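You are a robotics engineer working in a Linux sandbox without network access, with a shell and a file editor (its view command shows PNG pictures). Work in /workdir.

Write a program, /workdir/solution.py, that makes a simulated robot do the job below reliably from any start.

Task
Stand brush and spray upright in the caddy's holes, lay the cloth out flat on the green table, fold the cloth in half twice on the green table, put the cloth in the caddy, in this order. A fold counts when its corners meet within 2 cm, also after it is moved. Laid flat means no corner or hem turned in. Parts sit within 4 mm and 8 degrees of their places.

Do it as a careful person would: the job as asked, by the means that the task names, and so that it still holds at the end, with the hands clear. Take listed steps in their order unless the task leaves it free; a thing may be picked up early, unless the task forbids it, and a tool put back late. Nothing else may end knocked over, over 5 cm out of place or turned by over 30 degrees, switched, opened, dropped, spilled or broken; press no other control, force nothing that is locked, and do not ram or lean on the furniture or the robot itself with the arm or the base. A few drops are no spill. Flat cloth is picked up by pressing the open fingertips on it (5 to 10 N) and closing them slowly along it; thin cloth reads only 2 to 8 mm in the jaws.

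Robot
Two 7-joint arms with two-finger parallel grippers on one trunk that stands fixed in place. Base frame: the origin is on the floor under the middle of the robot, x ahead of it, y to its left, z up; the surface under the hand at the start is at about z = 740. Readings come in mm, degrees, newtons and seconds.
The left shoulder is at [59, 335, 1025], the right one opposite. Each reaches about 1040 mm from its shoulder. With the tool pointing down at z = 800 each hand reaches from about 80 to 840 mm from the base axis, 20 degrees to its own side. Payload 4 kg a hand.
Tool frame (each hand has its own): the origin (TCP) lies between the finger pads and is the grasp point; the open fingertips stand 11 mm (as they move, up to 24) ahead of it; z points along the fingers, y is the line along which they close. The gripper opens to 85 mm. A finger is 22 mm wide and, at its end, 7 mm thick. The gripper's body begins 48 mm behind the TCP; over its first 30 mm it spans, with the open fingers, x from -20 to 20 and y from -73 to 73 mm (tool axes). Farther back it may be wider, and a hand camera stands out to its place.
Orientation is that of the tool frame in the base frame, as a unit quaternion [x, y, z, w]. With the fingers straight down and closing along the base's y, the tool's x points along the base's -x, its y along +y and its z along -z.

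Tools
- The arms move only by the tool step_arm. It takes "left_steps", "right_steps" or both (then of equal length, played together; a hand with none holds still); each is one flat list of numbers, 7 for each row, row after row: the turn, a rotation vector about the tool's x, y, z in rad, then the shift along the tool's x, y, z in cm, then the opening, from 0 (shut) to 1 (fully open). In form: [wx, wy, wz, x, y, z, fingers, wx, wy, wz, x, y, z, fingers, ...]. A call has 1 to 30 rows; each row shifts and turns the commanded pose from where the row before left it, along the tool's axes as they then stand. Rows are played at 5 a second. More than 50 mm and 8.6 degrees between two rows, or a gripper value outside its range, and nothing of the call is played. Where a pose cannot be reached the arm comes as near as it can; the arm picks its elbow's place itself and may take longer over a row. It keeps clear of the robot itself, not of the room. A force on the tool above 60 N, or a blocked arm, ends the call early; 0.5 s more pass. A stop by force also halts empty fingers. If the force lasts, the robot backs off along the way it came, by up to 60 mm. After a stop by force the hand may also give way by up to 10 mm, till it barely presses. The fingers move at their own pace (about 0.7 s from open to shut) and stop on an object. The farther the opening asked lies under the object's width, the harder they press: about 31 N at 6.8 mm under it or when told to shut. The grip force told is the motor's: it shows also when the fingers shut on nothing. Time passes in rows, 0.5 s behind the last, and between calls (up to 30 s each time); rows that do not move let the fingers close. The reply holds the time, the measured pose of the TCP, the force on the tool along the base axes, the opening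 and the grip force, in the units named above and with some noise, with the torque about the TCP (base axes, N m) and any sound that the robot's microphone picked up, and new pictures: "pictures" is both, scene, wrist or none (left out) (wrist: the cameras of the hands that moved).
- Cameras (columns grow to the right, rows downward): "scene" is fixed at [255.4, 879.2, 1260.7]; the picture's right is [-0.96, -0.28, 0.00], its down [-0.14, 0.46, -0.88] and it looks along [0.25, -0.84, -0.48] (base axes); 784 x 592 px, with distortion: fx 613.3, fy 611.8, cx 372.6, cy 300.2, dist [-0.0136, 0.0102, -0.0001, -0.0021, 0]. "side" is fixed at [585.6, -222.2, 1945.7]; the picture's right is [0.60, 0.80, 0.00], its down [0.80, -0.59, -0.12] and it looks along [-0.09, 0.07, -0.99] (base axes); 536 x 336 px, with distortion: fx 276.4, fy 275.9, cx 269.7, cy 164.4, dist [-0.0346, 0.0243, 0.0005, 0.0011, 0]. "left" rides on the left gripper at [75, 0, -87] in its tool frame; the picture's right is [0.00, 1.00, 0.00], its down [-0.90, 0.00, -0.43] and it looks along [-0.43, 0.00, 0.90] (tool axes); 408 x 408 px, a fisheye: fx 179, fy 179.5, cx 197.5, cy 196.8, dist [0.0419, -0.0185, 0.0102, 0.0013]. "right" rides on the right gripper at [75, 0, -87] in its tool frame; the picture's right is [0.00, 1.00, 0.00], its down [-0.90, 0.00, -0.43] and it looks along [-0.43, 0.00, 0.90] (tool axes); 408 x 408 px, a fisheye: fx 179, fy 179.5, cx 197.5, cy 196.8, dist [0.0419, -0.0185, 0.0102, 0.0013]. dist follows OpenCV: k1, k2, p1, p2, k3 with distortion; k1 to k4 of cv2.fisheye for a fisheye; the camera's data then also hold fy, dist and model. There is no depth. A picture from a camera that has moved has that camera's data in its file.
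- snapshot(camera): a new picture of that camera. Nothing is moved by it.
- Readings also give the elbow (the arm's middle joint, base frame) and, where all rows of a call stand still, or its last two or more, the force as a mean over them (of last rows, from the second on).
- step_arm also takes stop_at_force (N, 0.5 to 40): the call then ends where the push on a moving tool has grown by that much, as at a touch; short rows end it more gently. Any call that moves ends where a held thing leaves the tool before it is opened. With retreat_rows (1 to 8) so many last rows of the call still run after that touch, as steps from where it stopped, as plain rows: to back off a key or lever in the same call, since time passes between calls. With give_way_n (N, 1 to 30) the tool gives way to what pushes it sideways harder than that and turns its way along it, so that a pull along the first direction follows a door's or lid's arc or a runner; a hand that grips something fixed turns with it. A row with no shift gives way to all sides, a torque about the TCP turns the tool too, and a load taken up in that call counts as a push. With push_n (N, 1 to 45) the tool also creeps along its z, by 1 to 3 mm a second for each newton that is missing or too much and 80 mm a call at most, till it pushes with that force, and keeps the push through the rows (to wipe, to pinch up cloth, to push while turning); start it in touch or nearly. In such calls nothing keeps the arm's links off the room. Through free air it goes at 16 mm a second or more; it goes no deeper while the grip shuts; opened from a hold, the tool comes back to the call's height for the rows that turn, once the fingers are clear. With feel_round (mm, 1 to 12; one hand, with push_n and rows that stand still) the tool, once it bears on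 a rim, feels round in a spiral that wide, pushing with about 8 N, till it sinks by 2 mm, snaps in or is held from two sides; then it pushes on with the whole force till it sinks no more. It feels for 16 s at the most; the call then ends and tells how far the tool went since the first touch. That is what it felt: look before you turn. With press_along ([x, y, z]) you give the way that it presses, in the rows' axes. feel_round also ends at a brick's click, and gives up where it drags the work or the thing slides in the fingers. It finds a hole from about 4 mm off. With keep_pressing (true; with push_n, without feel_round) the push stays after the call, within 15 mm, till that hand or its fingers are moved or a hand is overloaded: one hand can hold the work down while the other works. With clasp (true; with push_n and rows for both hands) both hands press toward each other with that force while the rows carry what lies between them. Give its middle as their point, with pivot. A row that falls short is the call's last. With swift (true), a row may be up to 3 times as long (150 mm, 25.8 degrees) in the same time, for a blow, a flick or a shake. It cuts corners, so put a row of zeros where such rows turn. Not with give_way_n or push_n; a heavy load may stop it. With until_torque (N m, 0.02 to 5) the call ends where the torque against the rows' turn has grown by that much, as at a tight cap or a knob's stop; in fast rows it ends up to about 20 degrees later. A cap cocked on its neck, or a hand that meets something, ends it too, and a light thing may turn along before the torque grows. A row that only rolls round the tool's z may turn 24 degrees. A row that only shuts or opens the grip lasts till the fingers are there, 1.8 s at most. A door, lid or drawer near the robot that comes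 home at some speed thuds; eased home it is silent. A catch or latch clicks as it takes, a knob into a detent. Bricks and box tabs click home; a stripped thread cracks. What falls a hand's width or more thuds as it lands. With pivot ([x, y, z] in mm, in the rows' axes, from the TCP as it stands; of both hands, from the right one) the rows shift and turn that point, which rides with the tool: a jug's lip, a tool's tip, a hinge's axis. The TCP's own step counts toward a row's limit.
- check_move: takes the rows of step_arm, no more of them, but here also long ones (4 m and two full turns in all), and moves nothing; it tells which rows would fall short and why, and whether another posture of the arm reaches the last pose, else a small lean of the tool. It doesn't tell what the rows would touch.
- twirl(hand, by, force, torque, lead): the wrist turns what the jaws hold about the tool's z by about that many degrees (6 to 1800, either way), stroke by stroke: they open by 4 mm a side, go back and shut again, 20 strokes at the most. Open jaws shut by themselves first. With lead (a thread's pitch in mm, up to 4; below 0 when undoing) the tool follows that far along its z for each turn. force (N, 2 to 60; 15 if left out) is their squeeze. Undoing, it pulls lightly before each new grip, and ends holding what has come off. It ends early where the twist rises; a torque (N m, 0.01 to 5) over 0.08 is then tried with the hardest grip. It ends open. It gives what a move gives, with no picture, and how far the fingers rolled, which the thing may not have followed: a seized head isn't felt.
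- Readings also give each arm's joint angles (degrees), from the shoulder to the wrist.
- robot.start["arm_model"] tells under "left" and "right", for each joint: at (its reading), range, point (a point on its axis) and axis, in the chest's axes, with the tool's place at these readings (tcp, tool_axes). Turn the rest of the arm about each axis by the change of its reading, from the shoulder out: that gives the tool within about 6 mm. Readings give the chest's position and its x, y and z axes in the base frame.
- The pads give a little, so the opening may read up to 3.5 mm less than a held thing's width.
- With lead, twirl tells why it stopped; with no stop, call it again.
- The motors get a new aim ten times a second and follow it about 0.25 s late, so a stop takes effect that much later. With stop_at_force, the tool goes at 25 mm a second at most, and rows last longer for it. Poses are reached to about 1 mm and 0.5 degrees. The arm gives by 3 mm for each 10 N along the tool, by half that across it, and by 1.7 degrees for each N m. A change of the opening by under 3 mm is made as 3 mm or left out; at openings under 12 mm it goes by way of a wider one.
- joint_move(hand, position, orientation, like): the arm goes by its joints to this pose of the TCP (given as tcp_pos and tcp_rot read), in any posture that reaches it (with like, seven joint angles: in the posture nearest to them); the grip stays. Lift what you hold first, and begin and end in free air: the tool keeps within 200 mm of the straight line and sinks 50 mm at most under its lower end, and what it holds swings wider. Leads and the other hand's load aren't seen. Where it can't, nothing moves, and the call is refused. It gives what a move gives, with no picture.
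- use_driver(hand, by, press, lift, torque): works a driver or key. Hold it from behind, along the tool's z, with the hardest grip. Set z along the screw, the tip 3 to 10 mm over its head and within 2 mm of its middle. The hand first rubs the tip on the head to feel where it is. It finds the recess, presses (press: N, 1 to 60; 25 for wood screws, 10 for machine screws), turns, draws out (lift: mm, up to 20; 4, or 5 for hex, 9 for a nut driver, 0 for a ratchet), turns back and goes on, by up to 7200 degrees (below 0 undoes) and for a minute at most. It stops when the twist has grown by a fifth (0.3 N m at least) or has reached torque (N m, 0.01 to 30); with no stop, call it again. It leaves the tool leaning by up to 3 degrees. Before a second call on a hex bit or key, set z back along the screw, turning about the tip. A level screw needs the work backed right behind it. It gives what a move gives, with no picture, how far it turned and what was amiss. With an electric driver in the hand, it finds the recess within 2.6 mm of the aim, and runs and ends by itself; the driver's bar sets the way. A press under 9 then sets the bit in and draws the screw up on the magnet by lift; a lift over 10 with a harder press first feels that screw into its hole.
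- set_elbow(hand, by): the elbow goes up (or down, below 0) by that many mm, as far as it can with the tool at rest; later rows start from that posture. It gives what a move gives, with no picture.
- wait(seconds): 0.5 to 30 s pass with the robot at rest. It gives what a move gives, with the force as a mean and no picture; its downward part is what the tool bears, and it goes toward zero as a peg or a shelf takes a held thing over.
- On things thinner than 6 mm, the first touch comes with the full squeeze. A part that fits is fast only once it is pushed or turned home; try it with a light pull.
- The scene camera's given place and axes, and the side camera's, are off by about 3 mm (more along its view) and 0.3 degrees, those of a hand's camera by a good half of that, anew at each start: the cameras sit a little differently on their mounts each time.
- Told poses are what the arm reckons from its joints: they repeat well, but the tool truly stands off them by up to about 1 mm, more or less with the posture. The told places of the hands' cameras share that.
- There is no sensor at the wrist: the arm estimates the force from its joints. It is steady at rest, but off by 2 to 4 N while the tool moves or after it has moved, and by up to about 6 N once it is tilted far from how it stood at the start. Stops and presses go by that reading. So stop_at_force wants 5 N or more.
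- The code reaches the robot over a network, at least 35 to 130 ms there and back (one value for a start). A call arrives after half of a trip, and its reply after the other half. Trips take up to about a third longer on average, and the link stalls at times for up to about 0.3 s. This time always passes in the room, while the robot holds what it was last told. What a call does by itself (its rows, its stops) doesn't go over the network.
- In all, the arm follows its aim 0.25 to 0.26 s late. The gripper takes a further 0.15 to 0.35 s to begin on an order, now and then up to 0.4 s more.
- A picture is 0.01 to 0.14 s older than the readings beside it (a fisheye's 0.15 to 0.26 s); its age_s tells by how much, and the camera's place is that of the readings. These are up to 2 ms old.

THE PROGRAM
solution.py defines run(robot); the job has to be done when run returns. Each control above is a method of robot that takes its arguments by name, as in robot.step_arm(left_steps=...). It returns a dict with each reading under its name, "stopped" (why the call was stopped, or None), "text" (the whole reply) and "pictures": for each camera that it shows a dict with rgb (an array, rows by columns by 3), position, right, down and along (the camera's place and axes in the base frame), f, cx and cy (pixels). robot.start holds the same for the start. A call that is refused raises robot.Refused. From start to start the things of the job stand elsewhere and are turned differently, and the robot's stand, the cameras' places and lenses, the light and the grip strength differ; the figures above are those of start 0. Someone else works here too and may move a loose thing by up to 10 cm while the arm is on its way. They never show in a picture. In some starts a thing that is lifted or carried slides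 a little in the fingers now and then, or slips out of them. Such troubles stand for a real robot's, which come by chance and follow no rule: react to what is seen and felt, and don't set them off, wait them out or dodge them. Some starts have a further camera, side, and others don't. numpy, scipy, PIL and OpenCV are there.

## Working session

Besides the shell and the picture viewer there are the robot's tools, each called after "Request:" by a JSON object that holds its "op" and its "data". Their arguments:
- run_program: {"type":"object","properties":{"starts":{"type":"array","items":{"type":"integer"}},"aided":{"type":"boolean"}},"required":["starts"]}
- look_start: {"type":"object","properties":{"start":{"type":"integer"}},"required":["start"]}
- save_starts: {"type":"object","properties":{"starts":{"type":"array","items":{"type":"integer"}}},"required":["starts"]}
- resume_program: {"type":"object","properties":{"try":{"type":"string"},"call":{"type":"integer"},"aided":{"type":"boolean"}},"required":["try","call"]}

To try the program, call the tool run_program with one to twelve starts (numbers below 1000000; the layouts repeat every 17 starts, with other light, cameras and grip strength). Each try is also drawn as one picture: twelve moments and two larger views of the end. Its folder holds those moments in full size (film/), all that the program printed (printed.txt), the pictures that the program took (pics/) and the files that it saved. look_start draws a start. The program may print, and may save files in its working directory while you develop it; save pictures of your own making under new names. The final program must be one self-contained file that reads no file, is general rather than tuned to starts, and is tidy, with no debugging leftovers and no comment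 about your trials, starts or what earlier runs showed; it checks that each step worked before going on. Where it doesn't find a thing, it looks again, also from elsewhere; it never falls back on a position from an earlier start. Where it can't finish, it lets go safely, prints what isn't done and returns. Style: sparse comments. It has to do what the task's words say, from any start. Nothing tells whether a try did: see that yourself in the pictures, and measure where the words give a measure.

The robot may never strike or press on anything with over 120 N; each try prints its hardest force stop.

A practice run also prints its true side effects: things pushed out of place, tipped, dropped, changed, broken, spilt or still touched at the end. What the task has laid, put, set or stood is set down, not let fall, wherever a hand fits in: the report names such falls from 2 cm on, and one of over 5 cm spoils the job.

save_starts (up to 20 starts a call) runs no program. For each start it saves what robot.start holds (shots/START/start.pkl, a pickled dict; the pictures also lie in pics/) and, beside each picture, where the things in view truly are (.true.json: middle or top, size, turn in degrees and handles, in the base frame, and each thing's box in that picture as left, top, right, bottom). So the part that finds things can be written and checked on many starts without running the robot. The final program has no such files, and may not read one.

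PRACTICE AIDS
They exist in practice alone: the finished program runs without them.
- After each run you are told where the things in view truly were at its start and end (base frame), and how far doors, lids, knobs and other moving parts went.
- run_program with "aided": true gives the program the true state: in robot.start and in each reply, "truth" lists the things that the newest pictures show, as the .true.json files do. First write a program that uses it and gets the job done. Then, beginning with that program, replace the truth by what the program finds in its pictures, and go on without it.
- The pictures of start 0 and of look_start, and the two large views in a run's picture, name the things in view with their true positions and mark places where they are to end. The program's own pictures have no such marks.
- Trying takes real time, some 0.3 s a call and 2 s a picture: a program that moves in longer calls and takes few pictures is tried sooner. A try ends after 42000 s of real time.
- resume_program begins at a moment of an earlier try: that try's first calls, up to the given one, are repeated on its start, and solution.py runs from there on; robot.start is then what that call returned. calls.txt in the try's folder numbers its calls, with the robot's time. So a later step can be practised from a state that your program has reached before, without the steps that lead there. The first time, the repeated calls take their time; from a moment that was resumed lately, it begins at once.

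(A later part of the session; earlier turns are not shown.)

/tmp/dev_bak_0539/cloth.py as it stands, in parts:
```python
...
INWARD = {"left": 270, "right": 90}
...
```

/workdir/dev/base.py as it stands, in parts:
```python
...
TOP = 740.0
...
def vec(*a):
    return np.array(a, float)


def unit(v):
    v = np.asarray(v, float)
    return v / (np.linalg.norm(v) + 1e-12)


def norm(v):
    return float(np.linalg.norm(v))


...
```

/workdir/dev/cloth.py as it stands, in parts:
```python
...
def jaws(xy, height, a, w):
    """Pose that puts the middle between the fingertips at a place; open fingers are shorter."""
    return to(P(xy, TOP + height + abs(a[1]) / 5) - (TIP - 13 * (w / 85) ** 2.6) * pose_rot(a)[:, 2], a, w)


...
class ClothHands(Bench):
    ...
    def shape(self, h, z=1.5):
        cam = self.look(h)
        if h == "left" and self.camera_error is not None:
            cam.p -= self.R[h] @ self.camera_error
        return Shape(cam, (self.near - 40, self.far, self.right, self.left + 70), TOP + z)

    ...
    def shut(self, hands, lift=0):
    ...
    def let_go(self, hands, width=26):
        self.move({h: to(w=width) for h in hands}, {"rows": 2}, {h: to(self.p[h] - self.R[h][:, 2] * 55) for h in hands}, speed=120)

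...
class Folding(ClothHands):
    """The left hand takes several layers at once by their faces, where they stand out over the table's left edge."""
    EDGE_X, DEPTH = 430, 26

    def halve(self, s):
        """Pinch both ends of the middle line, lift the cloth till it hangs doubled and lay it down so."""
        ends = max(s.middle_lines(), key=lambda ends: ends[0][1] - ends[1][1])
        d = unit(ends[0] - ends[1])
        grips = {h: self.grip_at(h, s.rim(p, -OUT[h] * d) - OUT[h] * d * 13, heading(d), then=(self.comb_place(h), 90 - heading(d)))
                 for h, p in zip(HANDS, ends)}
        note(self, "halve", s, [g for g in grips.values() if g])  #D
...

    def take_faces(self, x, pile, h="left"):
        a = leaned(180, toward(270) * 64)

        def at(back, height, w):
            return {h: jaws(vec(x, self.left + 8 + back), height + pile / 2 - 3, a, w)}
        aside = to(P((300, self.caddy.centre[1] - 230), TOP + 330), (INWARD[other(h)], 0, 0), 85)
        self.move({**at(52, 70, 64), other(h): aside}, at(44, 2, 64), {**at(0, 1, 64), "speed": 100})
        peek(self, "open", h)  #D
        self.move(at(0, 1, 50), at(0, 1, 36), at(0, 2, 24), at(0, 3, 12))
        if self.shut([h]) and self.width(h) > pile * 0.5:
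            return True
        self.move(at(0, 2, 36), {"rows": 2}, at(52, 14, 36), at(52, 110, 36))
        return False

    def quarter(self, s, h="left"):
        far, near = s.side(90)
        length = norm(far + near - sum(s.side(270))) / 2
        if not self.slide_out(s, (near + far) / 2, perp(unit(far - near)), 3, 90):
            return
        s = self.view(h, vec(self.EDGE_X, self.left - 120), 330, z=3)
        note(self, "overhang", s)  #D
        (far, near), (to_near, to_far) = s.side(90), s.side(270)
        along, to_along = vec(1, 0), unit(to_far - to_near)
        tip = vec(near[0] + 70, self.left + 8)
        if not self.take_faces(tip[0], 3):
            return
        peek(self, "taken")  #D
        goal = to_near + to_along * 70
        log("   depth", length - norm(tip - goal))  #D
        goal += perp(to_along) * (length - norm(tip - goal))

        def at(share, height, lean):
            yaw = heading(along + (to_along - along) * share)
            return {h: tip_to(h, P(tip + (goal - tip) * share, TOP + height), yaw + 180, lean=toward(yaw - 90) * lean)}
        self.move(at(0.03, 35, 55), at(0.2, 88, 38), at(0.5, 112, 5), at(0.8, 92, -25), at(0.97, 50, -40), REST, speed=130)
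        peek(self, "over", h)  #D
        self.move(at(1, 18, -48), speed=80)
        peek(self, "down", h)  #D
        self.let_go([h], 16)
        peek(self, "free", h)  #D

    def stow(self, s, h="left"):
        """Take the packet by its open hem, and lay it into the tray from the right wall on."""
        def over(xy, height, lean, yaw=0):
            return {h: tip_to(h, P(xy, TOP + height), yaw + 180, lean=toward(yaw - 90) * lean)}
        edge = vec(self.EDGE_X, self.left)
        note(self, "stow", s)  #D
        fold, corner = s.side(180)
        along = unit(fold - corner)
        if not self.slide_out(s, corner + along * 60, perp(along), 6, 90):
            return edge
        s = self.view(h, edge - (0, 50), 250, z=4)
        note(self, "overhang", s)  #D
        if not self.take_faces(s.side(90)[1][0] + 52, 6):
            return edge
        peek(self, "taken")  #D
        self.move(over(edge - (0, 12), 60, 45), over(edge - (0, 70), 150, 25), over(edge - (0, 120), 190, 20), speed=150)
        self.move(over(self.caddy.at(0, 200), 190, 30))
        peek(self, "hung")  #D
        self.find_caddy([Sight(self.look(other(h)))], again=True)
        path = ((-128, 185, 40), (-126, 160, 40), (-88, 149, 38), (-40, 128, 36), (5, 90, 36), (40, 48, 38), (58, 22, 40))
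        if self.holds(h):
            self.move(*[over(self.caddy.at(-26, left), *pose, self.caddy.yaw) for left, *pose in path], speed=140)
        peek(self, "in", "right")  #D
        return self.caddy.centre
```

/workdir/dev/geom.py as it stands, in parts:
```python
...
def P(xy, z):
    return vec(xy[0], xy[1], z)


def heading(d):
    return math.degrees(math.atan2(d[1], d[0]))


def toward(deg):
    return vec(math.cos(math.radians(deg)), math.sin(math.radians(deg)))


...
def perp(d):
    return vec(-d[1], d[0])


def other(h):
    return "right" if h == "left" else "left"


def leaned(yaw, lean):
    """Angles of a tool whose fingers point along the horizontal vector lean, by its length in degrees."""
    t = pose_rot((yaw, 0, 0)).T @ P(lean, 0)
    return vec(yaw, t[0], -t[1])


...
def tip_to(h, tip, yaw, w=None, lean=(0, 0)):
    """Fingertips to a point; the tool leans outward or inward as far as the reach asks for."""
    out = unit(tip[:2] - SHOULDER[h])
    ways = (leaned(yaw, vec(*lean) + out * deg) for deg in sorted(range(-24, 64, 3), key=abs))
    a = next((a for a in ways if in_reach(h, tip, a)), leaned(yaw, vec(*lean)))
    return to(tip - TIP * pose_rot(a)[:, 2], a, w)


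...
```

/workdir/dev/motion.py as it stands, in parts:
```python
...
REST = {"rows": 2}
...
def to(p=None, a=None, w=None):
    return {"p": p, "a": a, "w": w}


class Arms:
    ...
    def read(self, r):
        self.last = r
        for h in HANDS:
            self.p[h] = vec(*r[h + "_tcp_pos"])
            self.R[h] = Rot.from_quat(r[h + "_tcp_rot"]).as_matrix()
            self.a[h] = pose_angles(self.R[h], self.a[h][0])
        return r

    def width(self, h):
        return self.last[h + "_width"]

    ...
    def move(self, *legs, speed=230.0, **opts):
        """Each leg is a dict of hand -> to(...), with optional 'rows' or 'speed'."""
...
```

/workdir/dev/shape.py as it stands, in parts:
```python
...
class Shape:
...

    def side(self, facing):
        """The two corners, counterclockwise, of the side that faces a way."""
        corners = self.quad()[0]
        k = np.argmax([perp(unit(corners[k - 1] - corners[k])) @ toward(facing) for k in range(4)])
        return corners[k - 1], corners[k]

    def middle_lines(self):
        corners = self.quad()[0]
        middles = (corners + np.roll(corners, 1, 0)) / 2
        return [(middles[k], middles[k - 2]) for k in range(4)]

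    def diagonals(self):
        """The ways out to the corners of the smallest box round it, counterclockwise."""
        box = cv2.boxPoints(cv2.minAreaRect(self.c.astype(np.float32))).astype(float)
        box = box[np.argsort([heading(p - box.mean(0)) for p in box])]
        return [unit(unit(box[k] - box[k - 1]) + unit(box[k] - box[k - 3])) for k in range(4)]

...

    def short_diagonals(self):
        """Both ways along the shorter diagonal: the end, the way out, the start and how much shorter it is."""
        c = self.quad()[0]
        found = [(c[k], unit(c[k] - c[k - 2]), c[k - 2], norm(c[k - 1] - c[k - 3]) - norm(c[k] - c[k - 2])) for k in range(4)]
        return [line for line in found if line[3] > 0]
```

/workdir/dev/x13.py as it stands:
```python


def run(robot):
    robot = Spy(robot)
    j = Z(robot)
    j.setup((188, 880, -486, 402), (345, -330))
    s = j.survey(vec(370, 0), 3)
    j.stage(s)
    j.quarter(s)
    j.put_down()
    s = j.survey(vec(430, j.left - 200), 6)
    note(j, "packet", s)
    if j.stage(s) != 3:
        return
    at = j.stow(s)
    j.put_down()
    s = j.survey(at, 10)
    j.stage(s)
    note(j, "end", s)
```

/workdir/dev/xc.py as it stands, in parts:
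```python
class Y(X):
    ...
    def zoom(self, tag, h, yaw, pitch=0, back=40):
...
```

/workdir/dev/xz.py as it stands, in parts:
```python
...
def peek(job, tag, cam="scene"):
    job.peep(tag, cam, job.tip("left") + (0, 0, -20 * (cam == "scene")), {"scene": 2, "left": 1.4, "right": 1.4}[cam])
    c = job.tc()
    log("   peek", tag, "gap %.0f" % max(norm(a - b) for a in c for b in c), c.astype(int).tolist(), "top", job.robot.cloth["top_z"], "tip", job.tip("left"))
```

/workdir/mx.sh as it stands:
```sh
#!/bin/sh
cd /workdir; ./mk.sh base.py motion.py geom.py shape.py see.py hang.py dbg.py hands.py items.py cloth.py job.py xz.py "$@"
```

Request:
{"op": "resume_program", "data": {"try": "031_start76", "call": 107, "aided": true}}

```text
start 76: the program ran to its end; ended at 272 s after 27 calls; force stops 0; side effects: none; picture: runs/040_start76/film.png
truly, at the start (base frame, mm): dusting brush middle [641.0, -310.0, 797.0], turned 104.0 degrees; screen spray middle [573.0, -242.0, 796.0], turned 64.0 degrees; cloth middle [437.0, 295.0, 757.0], its own corners [[518.0, 209.0, 742.0], [454.0, 243.0, 741.0], [328.0, 385.0, 741.0], [485.0, 253.0, 759.0]], 22% lying open; green table top [535.0, -40.0, 740.0], turned -90.0 degrees; caddy top [345.0, -330.0, 744.0], turned -90.0 degrees; spam tile middle [500.0, -798.0, 811.0], turned -90.0 degrees; fake review tile middle [425.0, -829.0, 789.0], turned -90.0 degrees; complaint tile middle [500.0, -860.0, 811.0], turned -90.0 degrees; spam tile middle [425.0, -891.0, 789.0], turned -90.0 degrees; fake review tile middle [500.0, -922.0, 811.0], turned -90.0 degrees; complaint tile middle [425.0, -953.0, 789.0], turned -90.0 degrees; spam tile middle [500.0, -984.0, 811.0], turned -90.0 degrees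; caddy middle [370.0, -330.0, 757.0], turned -90.0 degrees; leaflet middle [714.0, -885.0, 873.0], turned -90.0 degrees
truly, at the end (base frame, mm): dusting brush middle [478.0, -291.0, 801.0], turned 103.0 degrees; screen spray middle [477.0, -370.0, 800.0], turned 78.0 degrees; cloth middle [421.0, 217.0, 747.0], its own corners [[371.0, 103.0, 757.0], [358.0, 129.0, 743.0], [358.0, 121.0, 741.0], [312.0, 288.0, 741.0]], 33% lying open; green table top [535.0, -40.0, 740.0], turned -90.0 degrees; caddy top [345.0, -330.0, 744.0], turned -90.0 degrees; caddy middle [370.0, -330.0, 757.0], turned -90.0 degrees
```

```bash
cd /workdir; cut -c1-230 runs/040_start76/log.txt | tail -24
```

```text
  #8 t=240.2  | l [362.7, 104.5, 762.9] F[-0.4, 0.5, 1.3] w50.4 g0.5 j[41, 37, 6, 120, -10, 24, 64]
  #9 t=243.8 {'push_n': 6} | l [430.5, 381.3, 762.5] F[-1.4, -1.7, 7.4] w51.2 g1.9 j[-10, 37, -2, 120, 2, 23, 96]
  #10 t=244.8  | l [429.9, 381.8, 810.4] F[0.4, 0.0, -0.8] w50.4 g0.0 j[-10, 30, -3, 119, 2, 31, 96]
  #11 t=248.5  | l [355.7, 281.3, 982.2] F[1.0, -1.8, 0.1] w85.1 g0.1 j[16, 3, 7, 116, 0, 61, -9] | r [399.7, -330.2, 1040.1] F[1.1, 0.9, -0.5] w26.4 g0.1 j[-20, 6, -22, 101, 2, 73, 118]
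== 01 overhang call=12 t=248.5 real=93 true [[351, 427, 721], [357, 124, 743], [357, 115, 741], [356, 422, 720]] top 751.0 open 0.48
     area 0.507 whole True [[358.4 116. ] a93 r[157, 297] b2.1 w0.91] [[513.7 117.5] a86 r[297, 153] b2.2 w0.94] [[508.4 409.5] a90 r[157, 297] b4.6 w0.67] [[351.7 413.5] a88 r[297, 157] b3.4 w0.87]
  #13 t=252.9  | l [394.8, 401.6, 881.8] F[0.1, -0.8, -0.1] w73.3 g0.1 j[-27, 35, 16, 109, -39, 73, 67] | r [339.1, -468.9, 1058.9] F[0.5, 1.2, -0.9] w62.1 g0.1 j[-30, 1, -3, 104, 0, 75, 19]
  #14 t=256.7  | l [421.2, 426.9, 747.0] F[-1.0, 0.5, -2.2] w64.0 g0.0 j[-40, 70, 10, 87, -45, 86, 79] | r [299.6, -559.6, 1070.5] F[0.7, 1.6, -1.2] w83.2 g0.1 j[-37, 3, 8, 99, 0, 78, -45]
   peek open gap 313 [[351, 427, 721], [357, 124, 743], [357, 115, 741], [356, 422, 720]] top 751.00 tip [421.2 405.4 736.4]
  #16 t=258.3  | l [421.9, 430.9, 751.8] F[-0.7, -0.7, -2.3] w12.5 g0.6 j[-41, 70, 10, 86, -45, 88, 79]
  #17 t=259.9  | l [422.0, 431.4, 752.8] F[-1.4, -0.9, 0.3] w1.9 g20.4 j[-41, 70, 9, 86, -45, 88, 79]
   pinched 1.9:20
   peek taken gap 316 [[367, 436, 723], [358, 129, 743], [358, 121, 741], [356, 424, 720]] top 752.00 tip [422.  409.8 742.4]
   depth 23.91
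  #19 t=264.8  | l [428.5, 133.1, 806.8] F[-1.3, -1.6, 0.4] w1.9 g21.0 j[71, 60, 44, 87, -6, 70, -33]
   peek over gap 182 [[366, 124, 792], [358, 129, 743], [358, 121, 741], [313, 290, 741]] top 802.00 tip [428.3 148.6 788.5]
  #21 t=266.1  | l [428.6, 123.1, 773.9] F[0.7, 1.1, 0.9] w1.9 g20.5 j[72, 69, 43, 79, -5, 76, -37]
   peek down gap 188 [[369, 111, 765], [358, 129, 743], [358, 121, 741], [313, 289, 741]] top 778.00 tip [428.4 140.9 757.8]
  #23 t=268.5  | l [428.6, 82.0, 811.8] F[0.2, -0.8, 0.8] w16.0 g0.1 j[72, 67, 44, 71, -4, 85, -38]
   peek free gap 195 [[371, 103, 757], [358, 129, 743], [358, 121, 741], [312, 288, 741]] top 775.00 tip [428.4  99.8 795.7]
  #25 t=271.3  | l [355.1, 202.0, 1072.9] F[-0.1, -0.8, 0.7] w85.1 g0.0 j[73, 1, 51, 101, 0, 78, -22] | r [400.6, -329.8, 1039.5] F[1.5, -0.8, -1.4] w83.2 g0.0 j[-12, 6, -13, 101, 1, 73, -62]
== 02 packet call=27 t=271.3 real=262 true [[371, 103, 757], [358, 129, 743], [358, 121, 741], [312, 288, 741]] top 775.0 open 0.33
     area 0.345 whole True [[315.6 286.5] a91 r[45, 73] b2.1 w0.70] [[513.7 125.3] a89 r[149, 105] b2.6 w0.95] [[352.7 350.8] a91 r[73, 177] b3.5 w0.85]
   stage? area 0.313 stray 25.1 skew 55.1 whole True [143.3 159.8 181.  248. ] gaps [  8.  27.  32. 166. 173. 195.] open 0.33
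```

View /workdir/runs/040_start76/tiles.png

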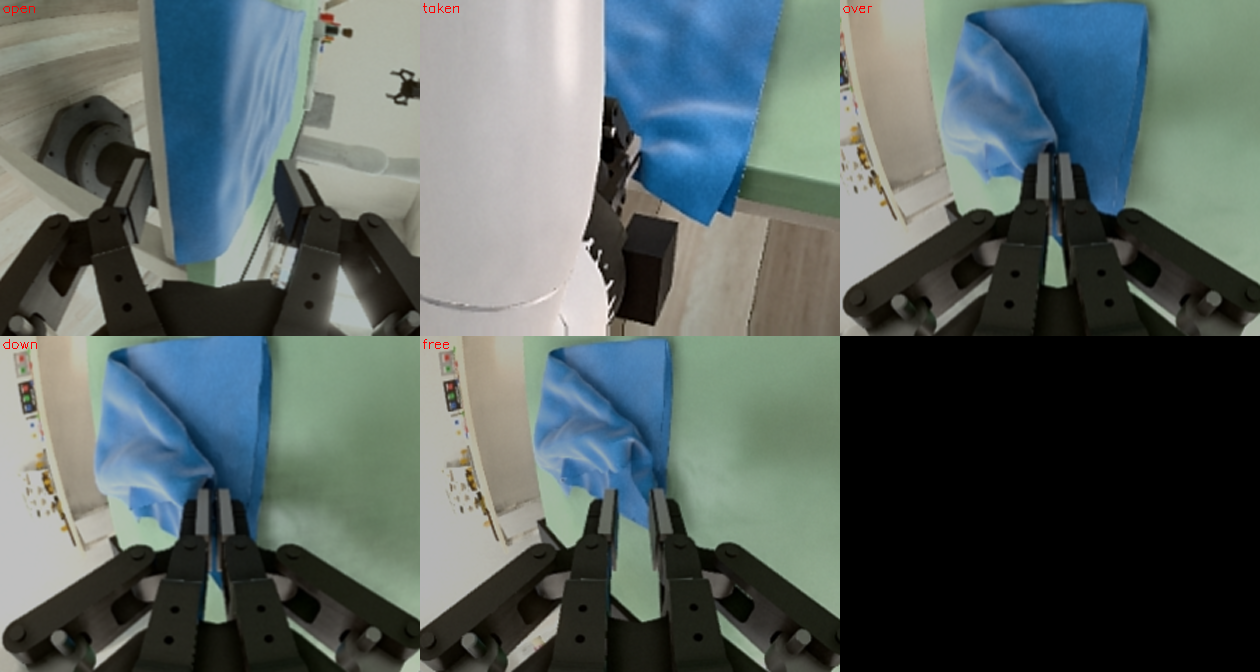

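```bash
cd /workdir; python3 - <<'E'
s=open('dev/cloth.py').read()
a=s.index('    def take_faces(self'); b=s.index('    def quarter(self')
s=s[:a]+'''    def take_faces(self, x, pile, h="left"):
        """Scoop the drooping overhang up with the lower finger and shut the jaws on it."""
        a = leaned(180, toward(270) * 78)

        def at(out, lower, w):
            return {h: jaws(vec(x, self.left + out - w / 10), lower + w / 2, a, w)}
        aside = to(P((300, self.caddy.centre[1] - 230), TOP + 330), (INWARD[other(h)], 0, 0), 85)
        self.move({**at(70, 70, 60), other(h): aside}, at(55, -36, 60), {**at(4, -36, 60), "speed": 100})
        peek(self, "open", h)  #D
        self.move(at(4, -22, 46), at(5, -12, 36), at(6, -5, 26), at(7, -2, 18), at(7, -1, 12))
        peek(self, "scooped", h)  #D
        if self.shut([h]) and self.width(h) > pile * 0.5:
            return True
        self.move(at(7, -12, 30), {"rows": 2}, at(55, -12, 30), at(55, 100, 30))
        return False

'''+s[b:]
s=s.replace("EDGE_X, DEPTH = 430, 26","EDGE_X, DEPTH = 430, 22")
s=s.replace("tip = vec(near[0] + 70, self.left + 8)","tip = vec(near[0] + 70, self.left + 6)")
s=s.replace("self.move(at(0.03, 35, 55), at(0.2, 88, 38)","self.move(at(0.03, 35, 62), at(0.2, 88, 38)")
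open('dev/cloth.py','w').write(s)
E
sed -i 's/-486, 402/-486, 400/' dev/x13.py; ./mx.sh x13.py
```

```text
ok
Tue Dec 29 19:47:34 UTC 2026
```

Request:
{"op": "resume_program", "data": {"try": "031_start76", "call": 107, "aided": true}}

```text
start 76: the program ran to its end; ended at 326 s after 55 calls; force stops 0; side effects: none; picture: runs/041_start76/film.png
truly, at the start (base frame, mm): dusting brush middle [641.0, -310.0, 797.0], turned 104.0 degrees; screen spray middle [573.0, -242.0, 796.0], turned 64.0 degrees; cloth middle [437.0, 295.0, 757.0], its own corners [[518.0, 209.0, 742.0], [454.0, 243.0, 741.0], [328.0, 385.0, 741.0], [485.0, 253.0, 759.0]], 22% lying open; green table top [535.0, -40.0, 740.0], turned -90.0 degrees; caddy top [345.0, -330.0, 744.0], turned -90.0 degrees; spam tile middle [500.0, -798.0, 811.0], turned -90.0 degrees; fake review tile middle [425.0, -829.0, 789.0], turned -90.0 degrees; complaint tile middle [500.0, -860.0, 811.0], turned -90.0 degrees; spam tile middle [425.0, -891.0, 789.0], turned -90.0 degrees; fake review tile middle [500.0, -922.0, 811.0], turned -90.0 degrees; complaint tile middle [425.0, -953.0, 789.0], turned -90.0 degrees; spam tile middle [500.0, -984.0, 811.0], turned -90.0 degrees; caddy middle [370.0, -330.0, 757.0], turned -90.0 degrees; leaflet middle [714.0, -885.0, 873.0], turned -90.0 degrees
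truly, at the end (base frame, mm): dusting brush middle [478.0, -291.0, 801.0], turned 103.0 degrees; screen spray middle [477.0, -370.0, 800.0], turned 78.0 degrees; cloth middle [337.0, -321.0, 749.0], its own corners [[264.0, -241.0, 746.0], [284.0, -233.0, 747.0], [274.0, -230.0, 745.0], [277.0, -241.0, 751.0]], 27% lying open; green table top [535.0, -40.0, 740.0], turned -90.0 degrees; caddy top [345.0, -330.0, 744.0], turned -90.0 degrees; caddy middle [370.0, -330.0, 757.0], turned -90.0 degrees
```

```bash
cd /workdir; cut -c1-230 runs/041_start76/log.txt | tail -n +9 | sed 's/| r \[.*//'
```

```text
  #11 t=248.5  | l [355.3, 280.0, 982.3] F[1.5, -2.0, 0.1] w85.1 g0.0 j[16, 3, 7, 116, 0, 61, -9] 
== 01 overhang call=12 t=248.5 real=105 true [[348, 430, 734], [355, 118, 743], [355, 110, 741], [353, 425, 734]] top 751.0 open 0.51
     area 0.529 whole True [[356.4 111.3] a94 r[157, 309] b1.8 w0.89] [[510.5 112.6] a88 r[309, 153] b1.4 w0.99] [[503.9 421. ] a88 r[97, 309] b4.6 w0.66] [[349.8 424. ] a85 r[309, 117] b1.9 w0.93]
  #13 t=252.9  | l [393.3, 402.9, 897.7] F[-0.3, -1.1, -0.6] w71.2 g0.0 j[-30, 38, 17, 105, -40, 82, 70] 
  #14 t=257.0  | l [418.9, 415.9, 737.2] F[-0.2, 0.9, -3.0] w61.1 g0.0 j[-46, 80, 2, 78, -43, 95, 77] 
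   peek open gap 320 [[348, 430, 734], [355, 118, 743], [355, 110, 741], [353, 425, 734]] top 751.00 tip [418.9 392.4 732.2]
  #16 t=258.7  | l [419.7, 429.2, 749.6] F[-1.1, 0.4, -2.1] w12.5 g0.0 j[-46, 79, 3, 77, -43, 97, 76]
   peek scooped gap 321 [[349, 431, 737], [355, 118, 743], [355, 110, 741], [354, 427, 736]] top 751.00 tip [419.7 405.7 744.6]
  #18 t=265.3  | l [419.7, 429.2, 749.3] F[-1.2, 0.5, -1.4] w2.4 g21.1 j[-46, 79, 3, 77, -43, 97, 76]
   pinched 2.4:21
   peek taken gap 321 [[350, 431, 740], [355, 118, 743], [355, 110, 741], [354, 427, 739]] top 751.00 tip [419.7 405.7 744.3]
   depth 23.15
  #20 t=270.6  | l [427.2, 127.9, 809.8] F[-0.5, -1.4, 1.2] w2.4 g20.6 j[70, 58, 42, 87, -4, 70, -35]
   peek over gap 51 [[373, 103, 780], [355, 119, 743], [355, 110, 741], [371, 112, 789]] top 809.00 tip [427.  143.2 791.3]
  #22 t=272.0  | l [425.6, 117.2, 773.6] F[-0.7, -1.3, 0.0] w2.4 g20.9 j[71, 68, 41, 78, -3, 77, -39]
   peek down gap 27 [[368, 96, 746], [355, 119, 743], [355, 111, 741], [367, 107, 753]] top 773.00 tip [425.4 135.1 757.6]
  #24 t=274.4  | l [426.4, 76.4, 810.7] F[-0.3, 0.7, 0.0] w15.7 g0.1 j[72, 67, 42, 70, -4, 86, -39]
   peek free gap 23 [[361, 97, 741], [355, 119, 743], [354, 111, 741], [359, 107, 745]] top 764.00 tip [426.3  94.3 794.7]
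  #26 t=277.2  | l [354.5, 200.1, 1072.3] F[1.1, -1.7, 1.0] w85.1 g0.0 j[72, 1, 50, 101, -1, 78, -22] 
== 02 packet call=28 t=277.2 real=290 true [[361, 97, 741], [355, 119, 743], [354, 111, 741], [359, 107, 745]] top 764.0 open 0.26
     area 0.273 whole True [[362.2  96.7] a98 r[133, 45] b3.7 w0.44] [[509.6 262.5] a86 r[157, 149] b3.0 w0.90] [[349.1 260.4] a87 r[153, 157] b4.0 w0.77]
   stage? area 0.247 stray 8.7 skew 6.4 whole True [145.5 149.2 160.4 164.3] gaps [ 8.  8. 11. 13. 16. 23.] open 0.26
== 03 stow call=28 t=277.2 real=290 true [[361, 97, 741], [355, 119, 743], [354, 111, 741], [359, 107, 745]] top 764.0 open 0.26
     area 0.273 whole True [[362.2  96.7] a98 r[133, 45] b3.7 w0.44] [[509.6 262.5] a86 r[157, 149] b3.0 w0.90] [[349.1 260.4] a87 r[153, 157] b4.0 w0.77]
  #29 t=279.8  | l [407.9, 160.5, 870.9] F[0.2, -0.8, -0.6] w49.9 g0.1 j[58, 29, 45, 114, -27, 48, -3] 
  #31 t=281.4  | l [406.8, 159.8, 788.4] F[-0.1, -0.6, 0.4] w49.9 g0.0 j[51, 37, 35, 118, -37, 35, 5]
  #32 t=282.2  | l [408.1, 161.5, 770.9] F[0.1, -1.3, -1.2] w49.9 g0.0 j[48, 40, 32, 118, -39, 33, 8]
  #33 t=283.2  | l [408.2, 161.0, 766.1] F[0.4, -0.5, -1.0] w49.9 g0.2 j[48, 40, 32, 119, -40, 32, 8]
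  #34 t=286.8 {'push_n': 6} | l [430.5, 378.8, 764.3] F[-0.7, -1.5, 7.1] w50.4 g1.1 j[-8, 37, 0, 120, -1, 23, 99]
  #35 t=287.9  | l [429.7, 379.6, 812.2] F[1.2, 0.5, -0.6] w49.9 g0.0 j[-8, 30, 0, 119, 0, 31, 98]
  #36 t=291.5  | l [355.3, 349.9, 901.8] F[0.8, -1.0, -1.4] w85.1 g0.0 j[14, 11, 20, 126, -5, 44, 10] 
== 04 overhang call=37 t=291.5 real=395 true [[370, 428, 731], [392, 425, 721], [384, 424, 719], [379, 429, 733]] top 764.0 open 0.25
     area 0.269 whole True [[529.  268.9] a86 r[161, 153] b2.4 w0.92] [[533.8 435. ] a80 r[29, 165] b5.2 w0.15] [[370.7 423.6] a92 r[129, 141] b4.0 w0.76]
  #38 t=296.3  | l [422.3, 415.9, 738.6] F[-0.5, 0.3, -3.5] w59.2 g0.1 j[-46, 80, 1, 78, -43, 95, 76] 
   peek open gap 24 [[370, 428, 731], [392, 425, 721], [384, 424, 719], [379, 429, 733]] top 764.00 tip [422.3 392.4 733.6]
  #40 t=298.1  | l [422.7, 429.9, 749.2] F[-0.8, -0.1, -2.7] w14.1 g5.1 j[-47, 80, 1, 77, -42, 97, 75]
   peek scooped gap 21 [[372, 433, 745], [392, 435, 750], [388, 436, 740], [380, 433, 757]] top 764.00 tip [422.8 406.4 744.2]
  #42 t=299.9  | l [422.8, 429.7, 749.3] F[-0.9, -0.2, -2.7] w12.0 g19.6 j[-47, 80, 1, 77, -42, 97, 75]
   pinched 12.0:19
   peek taken gap 21 [[372, 433, 745], [393, 435, 749], [388, 435, 739], [380, 433, 757]] top 764.00 tip [422.9 406.2 744.3]
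  #44 t=303.2  | l [428.5, 288.3, 952.8] F[-0.5, 0.6, -1.6] w4.8 g4.3 j[-1, 16, 12, 110, -26, 61, 27]
  #45 t=306.6  | l [345.5, -117.0, 951.2] F[0.2, -0.7, -0.4] w5.1 g3.7 j[43, 23, -3, 105, -35, 35, -20]
   peek hung gap 44 [[292, -112, 955], [312, -109, 957], [324, -100, 927], [304, -121, 959]] top 959.00 tip [ 345.5 -128.9  930.4]
  #48 t=313.2  | l [317.3, -257.5, 780.0] F[0.5, -0.4, -1.5] w4.8 g4.4 j[34, 57, -36, 102, -34, -7, -13]
   peek in gap 39 [[265, -250, 779], [284, -249, 784], [293, -248, 754], [275, -259, 787]] top 787.00 tip [ 317.4 -273.   761.7]
  #50 t=315.6  | l [316.4, -221.8, 822.5] F[0.3, 0.2, -1.7] w25.9 g0.1 j[30, 50, -38, 108, -34, -5, -14]
  #51 t=319.0  | l [401.0, 328.7, 1039.5] F[0.8, -1.2, 0.3] w25.9 g0.0 j[27, 6, 31, 102, -3, 73, -56]
  #52 t=321.6 {'hand': 'left', 'position': [401.0, 328.7, 1039.5], 'like': [5, 10, 0, 100, 0, 70, -90], 'orientation': [0.7071067811882138, 0.7071067811848812, 0.0, 0.0]} | l [400.9, 328.7, 1039.6] F[-0.1, 0.1, 0.0] w25.9 g0.0 j[4
  #53 t=325.0  | l [399.7, 330.1, 1039.5] F[0.4, -0.4, 0.6] w25.9 g0.2 j[2, 5, 2, 102, 0, 72, -60] 
   stage? area 0.252 stray 7.0 skew 2.1 whole True [155.5 159.5 161.  165.3] gaps [11. 11. 13. 14. 15. 22.] open 0.27
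== 05 end call=55 t=325.0 real=850 true [[264, -241, 746], [284, -233, 747], [274, -230, 745], [277, -241, 751]] top 764.0 open 0.27
     area 0.277 whole True [[ 400.1 -413.4] a88 r[157, 149] b4.4 w0.71] [[ 423.7 -254.2] a89 r[149, 161] b3.3 w0.89]
```

View /workdir/runs/041_start76/tiles.png

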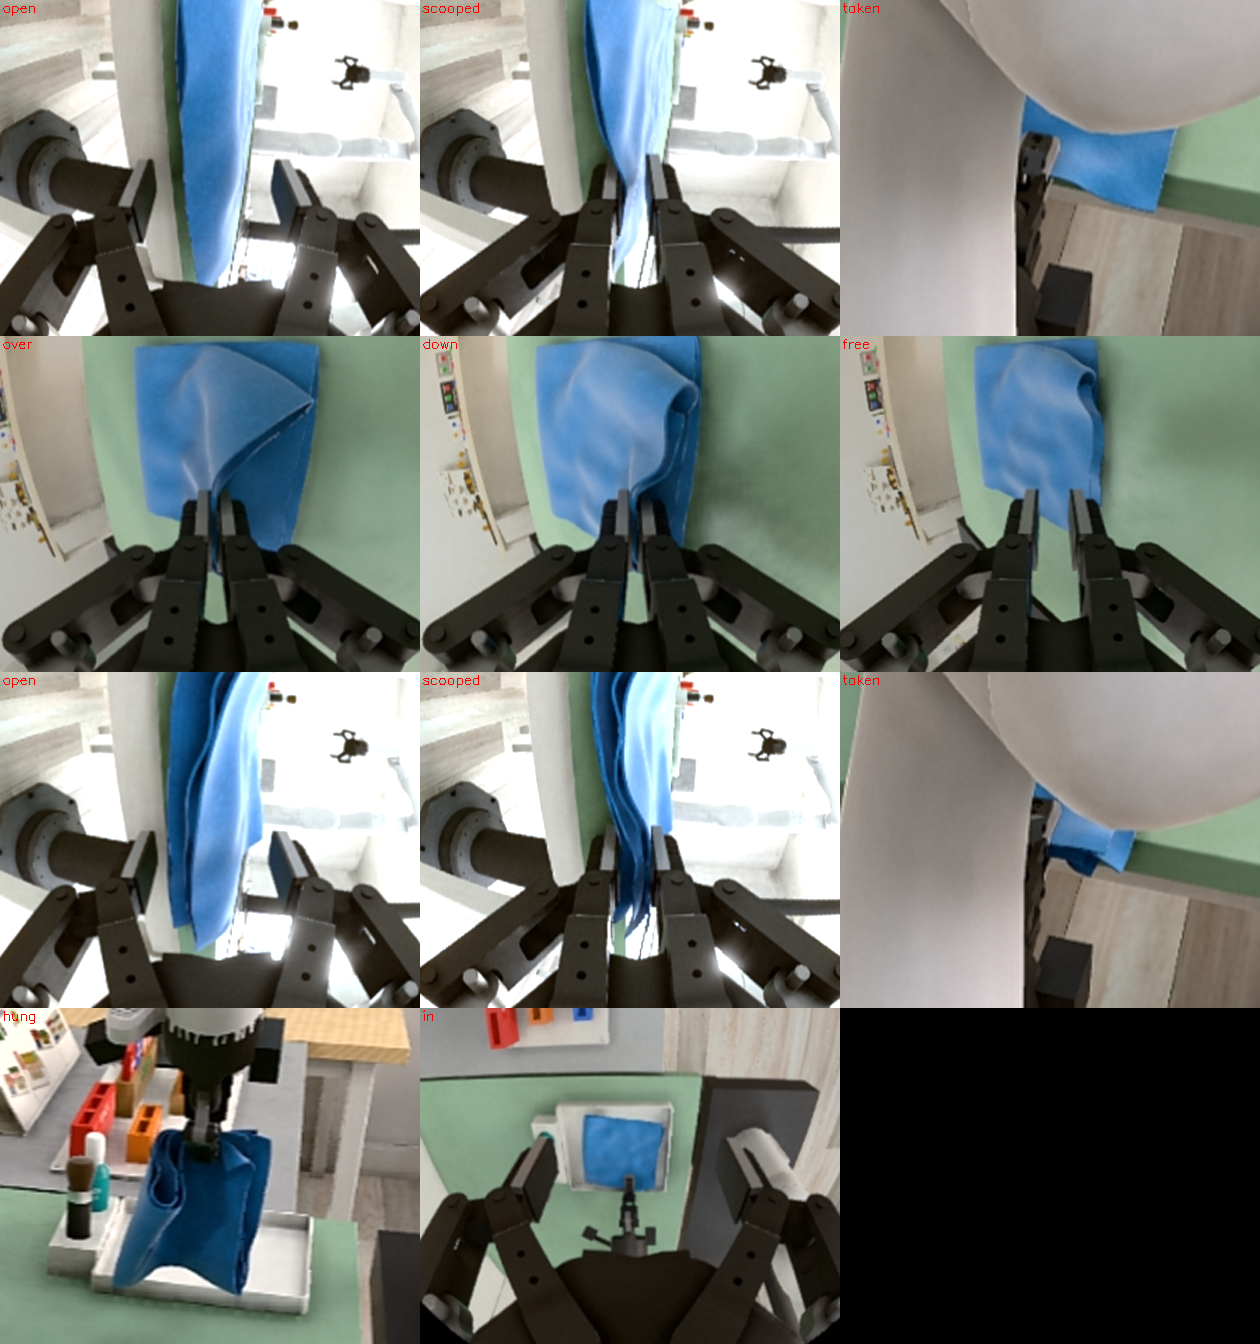

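```bash
cd /workdir; cat > zoom.py <<'E'
import sys, cv2, numpy as np
# zoom.py out cols half scale files...  crops plan views tightly around the cloth
out, cols, H, k = sys.argv[1], int(sys.argv[2]), int(sys.argv[3]), float(sys.argv[4])
ims=[]
for f in sys.argv[5:]:
    im=cv2.imread(f); g=im[...,::-1].astype(np.float32); s=g.sum(-1)+30
    b=(np.minimum((g[...,2]-g[...,1])/s,(g[...,2]-g[...,0])/s-0.04)>0.05).astype(np.uint8)
    n,l,st,c=cv2.connectedComponentsWithStats(b)
    if n>1:
        j=1+np.argmax(st[1:,4]); x,y=st[j,0]+st[j,2]//2, st[j,1]+st[j,3]//2
    else: x,y=im.shape[1]//2,im.shape[0]//2
    im=cv2.getRectSubPix(im,(2*H,2*H),(float(x),float(y)))
    im=cv2.resize(im,None,fx=k,fy=k,interpolation=cv2.INTER_CUBIC if k>1 else cv2.INTER_AREA)
    cv2.putText(im,f.split('start')[-1][:-4],(3,12),0,0.42,(0,0,255),1); ims.append(im)
while len(ims)%cols: ims.append(np.zeros_like(ims[0]))
cv2.imwrite(out,np.vstack([np.hstack(ims[i:i+cols]) for i in range(0,len(ims),cols)]))
E
python3 zoom.py /tmp/a.png 3 115 1.6 runs/041_start76/0[245]_*.png
```

```text
(no output)
```

View /tmp/a.png

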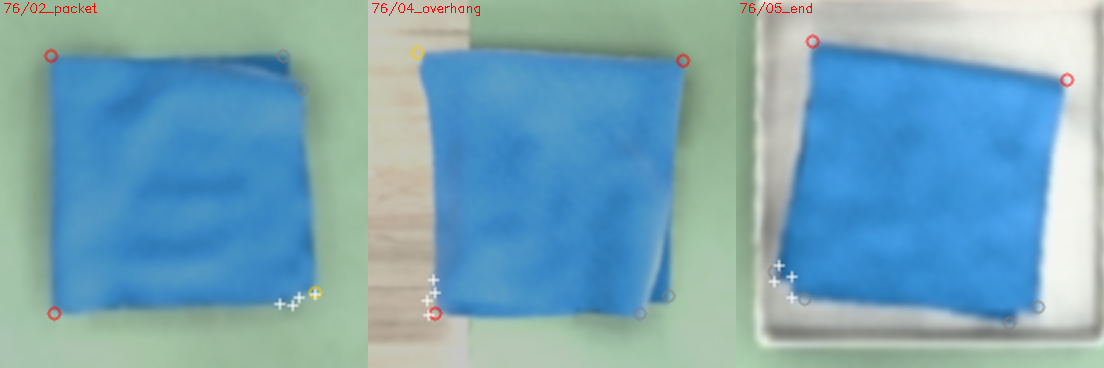

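```bash
cd /workdir; python3 - <<'E'
s=open('dev/shape.py').read()
a=s.index('    def side(self, facing):'); b=s.index('    def middle_lines(self):')
s=s[:a]+'''    def box(self):
        """The corners of the smallest box round it, counterclockwise."""
        box = cv2.boxPoints(cv2.minAreaRect(self.c.astype(np.float32))).astype(float)
        return box[np.argsort([heading(p - box.mean(0)) for p in box])]

    def side(self, facing):
        """The two corners, counterclockwise, of the box's side that faces a way."""
        box = self.box()
        k = np.argmax([perp(unit(box[k - 1] - box[k])) @ toward(facing) for k in range(4)])
        return box[k - 1], box[k]

'''+s[b:]
s=s.replace('''        """The ways out to the corners of the smallest box round it, counterclockwise."""
        box = cv2.boxPoints(cv2.minAreaRect(self.c.astype(np.float32))).astype(float)
        box = box[np.argsort([heading(p - box.mean(0)) for p in box])]
''','''        """The ways out to the box's corners."""
        box = self.box()
''')
a=s.index('\n    def short_diagonals(self):')
s=s[:a]
open('dev/shape.py','w').write(s)
s=open('dev/cloth.py').read()
s=s.replace("EDGE_X, DEPTH = 430, 22","EDGE_X, DEPTH = 430, 20")
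a=s.index('        def at(share, height, lean):'); b=s.index('    def stow(self')
s=s[:a]+'''        def at(share, height, lean, beside=0):
            yaw = heading(along + (to_along - along) * share)
            return {h: tip_to(h, P(tip + (goal - tip) * share + toward(yaw) * beside, TOP + height), yaw + 180, lean=toward(yaw - 90) * lean)}
        self.move(at(0.03, 35, 62), at(0.2, 88, 38), at(0.5, 112, 5), at(0.8, 92, -25), speed=130)
        for k, path in enumerate((
                [(0.97, 60, -40), (1, 18, -48)],
                [(1.08, 62, -45), (1.08, 40, -50), (1, 18, -50)],
                [(0.97, 65, -40, 20), (1, 40, -46, 20), (1, 26, -48, -10), (1, 18, -48, -8), (1, 17, -48, 0)],
                [(1.08, 65, -45, 12), (1.08, 42, -50, 12), (1.02, 24, -50, -4), (1, 17, -50, 0)])):
            if k:
                self.move(at(0.95, 75, -35), at(0.8, 92, -25), speed=130)
            self.move(*[at(*p) for p in path], REST, speed=80)
            peek(self, "down%d" % k, h)  #D
        self.let_go([h], 16)
        peek(self, "free", h)  #D

'''+s[b:]
s=s.replace("goal += perp(to_along) * (length - norm(tip - goal))","goal += perp(to_along) * (length - norm(tip - goal) + 10)")
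s=s.replace("near[0] + 70","near[0] + 75").replace("to_along * 70","to_along * 75")
s=s.replace('''        peek(self, "open", h)  #D\n''','').replace('''        peek(self, "taken")  #D\n''','')
open('dev/cloth.py','w').write(s)
E
sed -i 's/    if j.stage(s) != 3:/    if j.stage(s) != 33:/' dev/x13.py; ./mx.sh x13.py
```

```text
ok
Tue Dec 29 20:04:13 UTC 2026
```

Request:
{"op": "resume_program", "data": {"try": "031_start76", "call": 107, "aided": true}}

```text
start 76: the program ran to its end; ended at 292 s after 34 calls; force stops 0; side effects: none; picture: runs/042_start76/film.png
truly, at the start (base frame, mm): dusting brush middle [641.0, -310.0, 797.0], turned 104.0 degrees; screen spray middle [573.0, -242.0, 796.0], turned 64.0 degrees; cloth middle [437.0, 295.0, 757.0], its own corners [[518.0, 209.0, 742.0], [454.0, 243.0, 741.0], [328.0, 385.0, 741.0], [485.0, 253.0, 759.0]], 22% lying open; green table top [535.0, -40.0, 740.0], turned -90.0 degrees; caddy top [345.0, -330.0, 744.0], turned -90.0 degrees; spam tile middle [500.0, -798.0, 811.0], turned -90.0 degrees; fake review tile middle [425.0, -829.0, 789.0], turned -90.0 degrees; complaint tile middle [500.0, -860.0, 811.0], turned -90.0 degrees; spam tile middle [425.0, -891.0, 789.0], turned -90.0 degrees; fake review tile middle [500.0, -922.0, 811.0], turned -90.0 degrees; complaint tile middle [425.0, -953.0, 789.0], turned -90.0 degrees; spam tile middle [500.0, -984.0, 811.0], turned -90.0 degrees; caddy middle [370.0, -330.0, 757.0], turned -90.0 degrees; leaflet middle [714.0, -885.0, 873.0], turned -90.0 degrees
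truly, at the end (base frame, mm): dusting brush middle [478.0, -291.0, 801.0], turned 103.0 degrees; screen spray middle [477.0, -370.0, 800.0], turned 78.0 degrees; cloth middle [425.0, 166.0, 746.0], its own corners [[380.0, 62.0, 741.0], [348.0, 119.0, 743.0], [347.0, 112.0, 741.0], [370.0, 71.0, 741.0]], 27% lying open; green table top [535.0, -40.0, 740.0], turned -90.0 degrees; caddy top [345.0, -330.0, 744.0], turned -90.0 degrees; caddy middle [370.0, -330.0, 757.0], turned -90.0 degrees
```

```bash
cd /workdir; cut -c1-200 runs/042_start76/log.txt | tail -n +9 | sed 's/| r \[.*//'
```

```text
  #11 t=248.4  | l [355.7, 280.1, 982.4] F[1.3, -1.7, 0.6] w85.1 g0.0 j[16, 4, 7, 116, 0, 61, -9] 
== 01 overhang call=12 t=248.4 real=105 true [[352, 429, 738], [350, 116, 743], [349, 108, 741], [356, 424, 737]] top 751.0 open 0.49
     area 0.541 whole True [[350.6 108.9] a95 r[153, 309] b1.9 w0.86] [[505.  105.4] a86 r[309, 153] b2.0 w0.96] [[509.4 420.5] a87 r[161, 309] b3.0 w0.90] [[352.9 425.1] a87 r[309, 157] b2.3 w0.95]
  #13 t=252.8  | l [398.7, 402.1, 898.4] F[0.2, -0.8, 0.1] w71.2 g0.1 j[-30, 38, 17, 104, -40, 82, 69] 
  #14 t=256.8  | l [426.6, 415.2, 738.5] F[-0.8, 0.0, -2.6] w61.1 g0.0 j[-45, 80, 2, 77, -44, 96, 76] 
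  #15 t=258.4  | l [425.6, 429.5, 749.5] F[-0.2, -0.8, -1.8] w12.5 g0.0 j[-47, 80, 2, 76, -43, 97, 75]
   peek scooped gap 321 [[352, 429, 740], [350, 116, 743], [349, 108, 741], [357, 424, 738]] top 751.00 tip [425.7 406.  744.5]
  #17 t=265.0  | l [425.5, 429.6, 749.4] F[-0.2, -0.7, -1.8] w2.9 g20.3 j[-47, 80, 2, 76, -43, 97, 75]
   pinched 2.9:20
   depth 19.45
  #18 t=269.1  | l [420.7, 179.5, 855.7] F[0.6, -1.6, -1.4] w2.9 g20.4 j[65, 40, 42, 104, -4, 56, -25]
  #19 t=271.5  | l [420.8, 117.5, 773.3] F[-0.2, -0.5, 0.9] w2.9 g20.7 j[72, 68, 41, 80, -4, 75, -38]
   peek down0 gap 15 [[356, 104, 746], [350, 117, 743], [349, 109, 741], [355, 116, 753]] top 770.00 tip [420.9 135.2 757.1]
  #21 t=273.3  | l [421.4, 179.7, 853.9] F[-0.4, -1.3, 0.6] w2.9 g20.6 j[65, 41, 42, 103, -4, 56, -25]
  #22 t=276.4  | l [420.8, 116.6, 774.2] F[-1.6, -0.3, 1.7] w2.9 g20.3 j[72, 69, 41, 79, -2, 77, -39]
   peek down1 gap 65 [[384, 86, 741], [350, 117, 743], [349, 109, 741], [369, 124, 792]] top 792.00 tip [421.  134.9 758.7]
  #24 t=278.2  | l [420.8, 179.1, 853.4] F[-0.3, -1.4, -0.8] w2.9 g20.8 j[65, 41, 42, 103, -5, 56, -24]
  #25 t=281.4  | l [420.7, 118.2, 772.9] F[0.0, 0.0, 0.6] w2.9 g20.8 j[72, 68, 40, 80, -3, 74, -39]
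   peek down2 gap 68 [[402, 87, 741], [350, 118, 743], [349, 110, 741], [377, 126, 791]] top 791.00 tip [421.  136.  756.8]
  #27 t=283.2  | l [421.9, 179.8, 853.7] F[0.4, -1.1, 0.6] w2.9 g20.8 j[64, 41, 42, 103, -4, 57, -24]
  #28 t=286.4  | l [420.7, 117.1, 773.2] F[0.3, 0.1, 0.7] w2.9 g21.3 j[73, 69, 41, 79, -3, 77, -39]
   peek down3 gap 69 [[401, 85, 742], [348, 119, 743], [347, 112, 741], [372, 125, 790]] top 790.00 tip [421.  135.5 757.7]
  #30 t=289.0  | l [420.3, 74.9, 807.6] F[0.9, -1.1, 1.2] w15.7 g0.0 j[73, 68, 41, 70, -2, 86, -40]
   peek free gap 65 [[380, 62, 741], [348, 119, 743], [347, 112, 741], [370, 71, 741]] top 770.00 tip [420.6  93.3 792.1]
  #32 t=291.9  | l [355.6, 199.8, 1073.7] F[1.0, -0.7, -0.3] w85.1 g0.0 j[70, 1, 49, 101, -1, 79, -22] 
== 02 packet call=34 t=291.9 real=557 true [[380, 62, 741], [348, 119, 743], [347, 112, 741], [370, 71, 741]] top 770.0 open 0.27
     area 0.283 whole True [[380.8  63.6] a99 r[25, 29] b3.0 w0.16] [[493.5  72.8] a88 r[133, 45] b3.0 w0.68] [[507.  242.5] a89 r[161, 137] b2.8 w0.94] [[345.5 241.2] a88 r[129, 161] b3.4 w0.87]
   stage? area 0.256 stray 11.8 skew 1.8 whole True [127.9 161.5 170.2 176.4] gaps [ 7. 13. 47. 53. 60. 65.] open 0.27
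```

View /workdir/runs/042_start76/tiles.png

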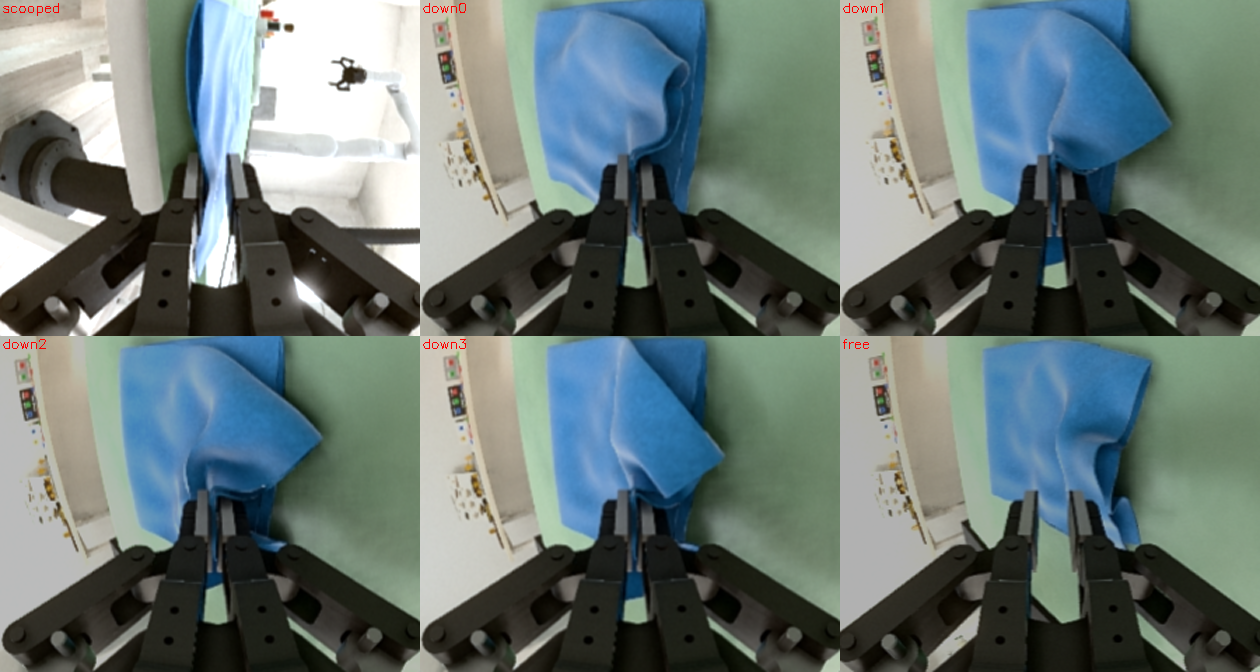

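```bash
cd /workdir; python3 - <<'E'
s=open('dev/cloth.py').read()
a=s.index('        self.move(at(0.03, 35, 62)'); b=s.index('        self.let_go([h], 16)')
s=s[:a]+'''        self.move(at(0.03, 35, 62), at(0.2, 88, 40), at(0.5, 108, 18), at(0.78, 78, 5), at(0.95, 36, -5), speed=130)
        peek(self, "over", h)  #D
        self.move(at(1, 17, -12), speed=80)
        peek(self, "low", h)  #D
        self.move(at(1, 16, -50))
        peek(self, "down", h)  #D
'''+s[b:]
s=s.replace("def at(share, height, lean, beside=0):","def at(share, height, lean):").replace(" + toward(yaw) * beside","")
open('dev/cloth.py','w').write(s)
E
./mx.sh x13.py
```

```text
ok
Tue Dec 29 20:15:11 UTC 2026
```

Request:
{"op": "resume_program", "data": {"try": "031_start76", "call": 107, "aided": true}}

```text
start 76: the program ran to its end; ended at 278 s after 28 calls; force stops 0; side effects: none; picture: runs/043_start76/film.png
truly, at the start (base frame, mm): dusting brush middle [641.0, -310.0, 797.0], turned 104.0 degrees; screen spray middle [573.0, -242.0, 796.0], turned 64.0 degrees; cloth middle [437.0, 295.0, 757.0], its own corners [[518.0, 209.0, 742.0], [454.0, 243.0, 741.0], [328.0, 385.0, 741.0], [485.0, 253.0, 759.0]], 22% lying open; green table top [535.0, -40.0, 740.0], turned -90.0 degrees; caddy top [345.0, -330.0, 744.0], turned -90.0 degrees; spam tile middle [500.0, -798.0, 811.0], turned -90.0 degrees; fake review tile middle [425.0, -829.0, 789.0], turned -90.0 degrees; complaint tile middle [500.0, -860.0, 811.0], turned -90.0 degrees; spam tile middle [425.0, -891.0, 789.0], turned -90.0 degrees; fake review tile middle [500.0, -922.0, 811.0], turned -90.0 degrees; complaint tile middle [425.0, -953.0, 789.0], turned -90.0 degrees; spam tile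 middle [500.0, -984.0, 811.0], turned -90.0 degrees; caddy middle [370.0, -330.0, 757.0], turned -90.0 degrees; leaflet middle [714.0, -885.0, 873.0], turned -90.0 degrees
truly, at the end (base frame, mm): dusting brush middle [478.0, -291.0, 801.0], turned 103.0 degrees; screen spray middle [477.0, -370.0, 800.0], turned 78.0 degrees; cloth middle [426.0, 185.0, 745.0], its own corners [[350.0, 106.0, 742.0], [352.0, 117.0, 743.0], [351.0, 109.0, 741.0], [354.0, 114.0, 746.0]], 26% lying open; green table top [535.0, -40.0, 740.0], turned -90.0 degrees; caddy top [345.0, -330.0, 744.0], turned -90.0 degrees; caddy middle [370.0, -330.0, 757.0], turned -90.0 degrees
```

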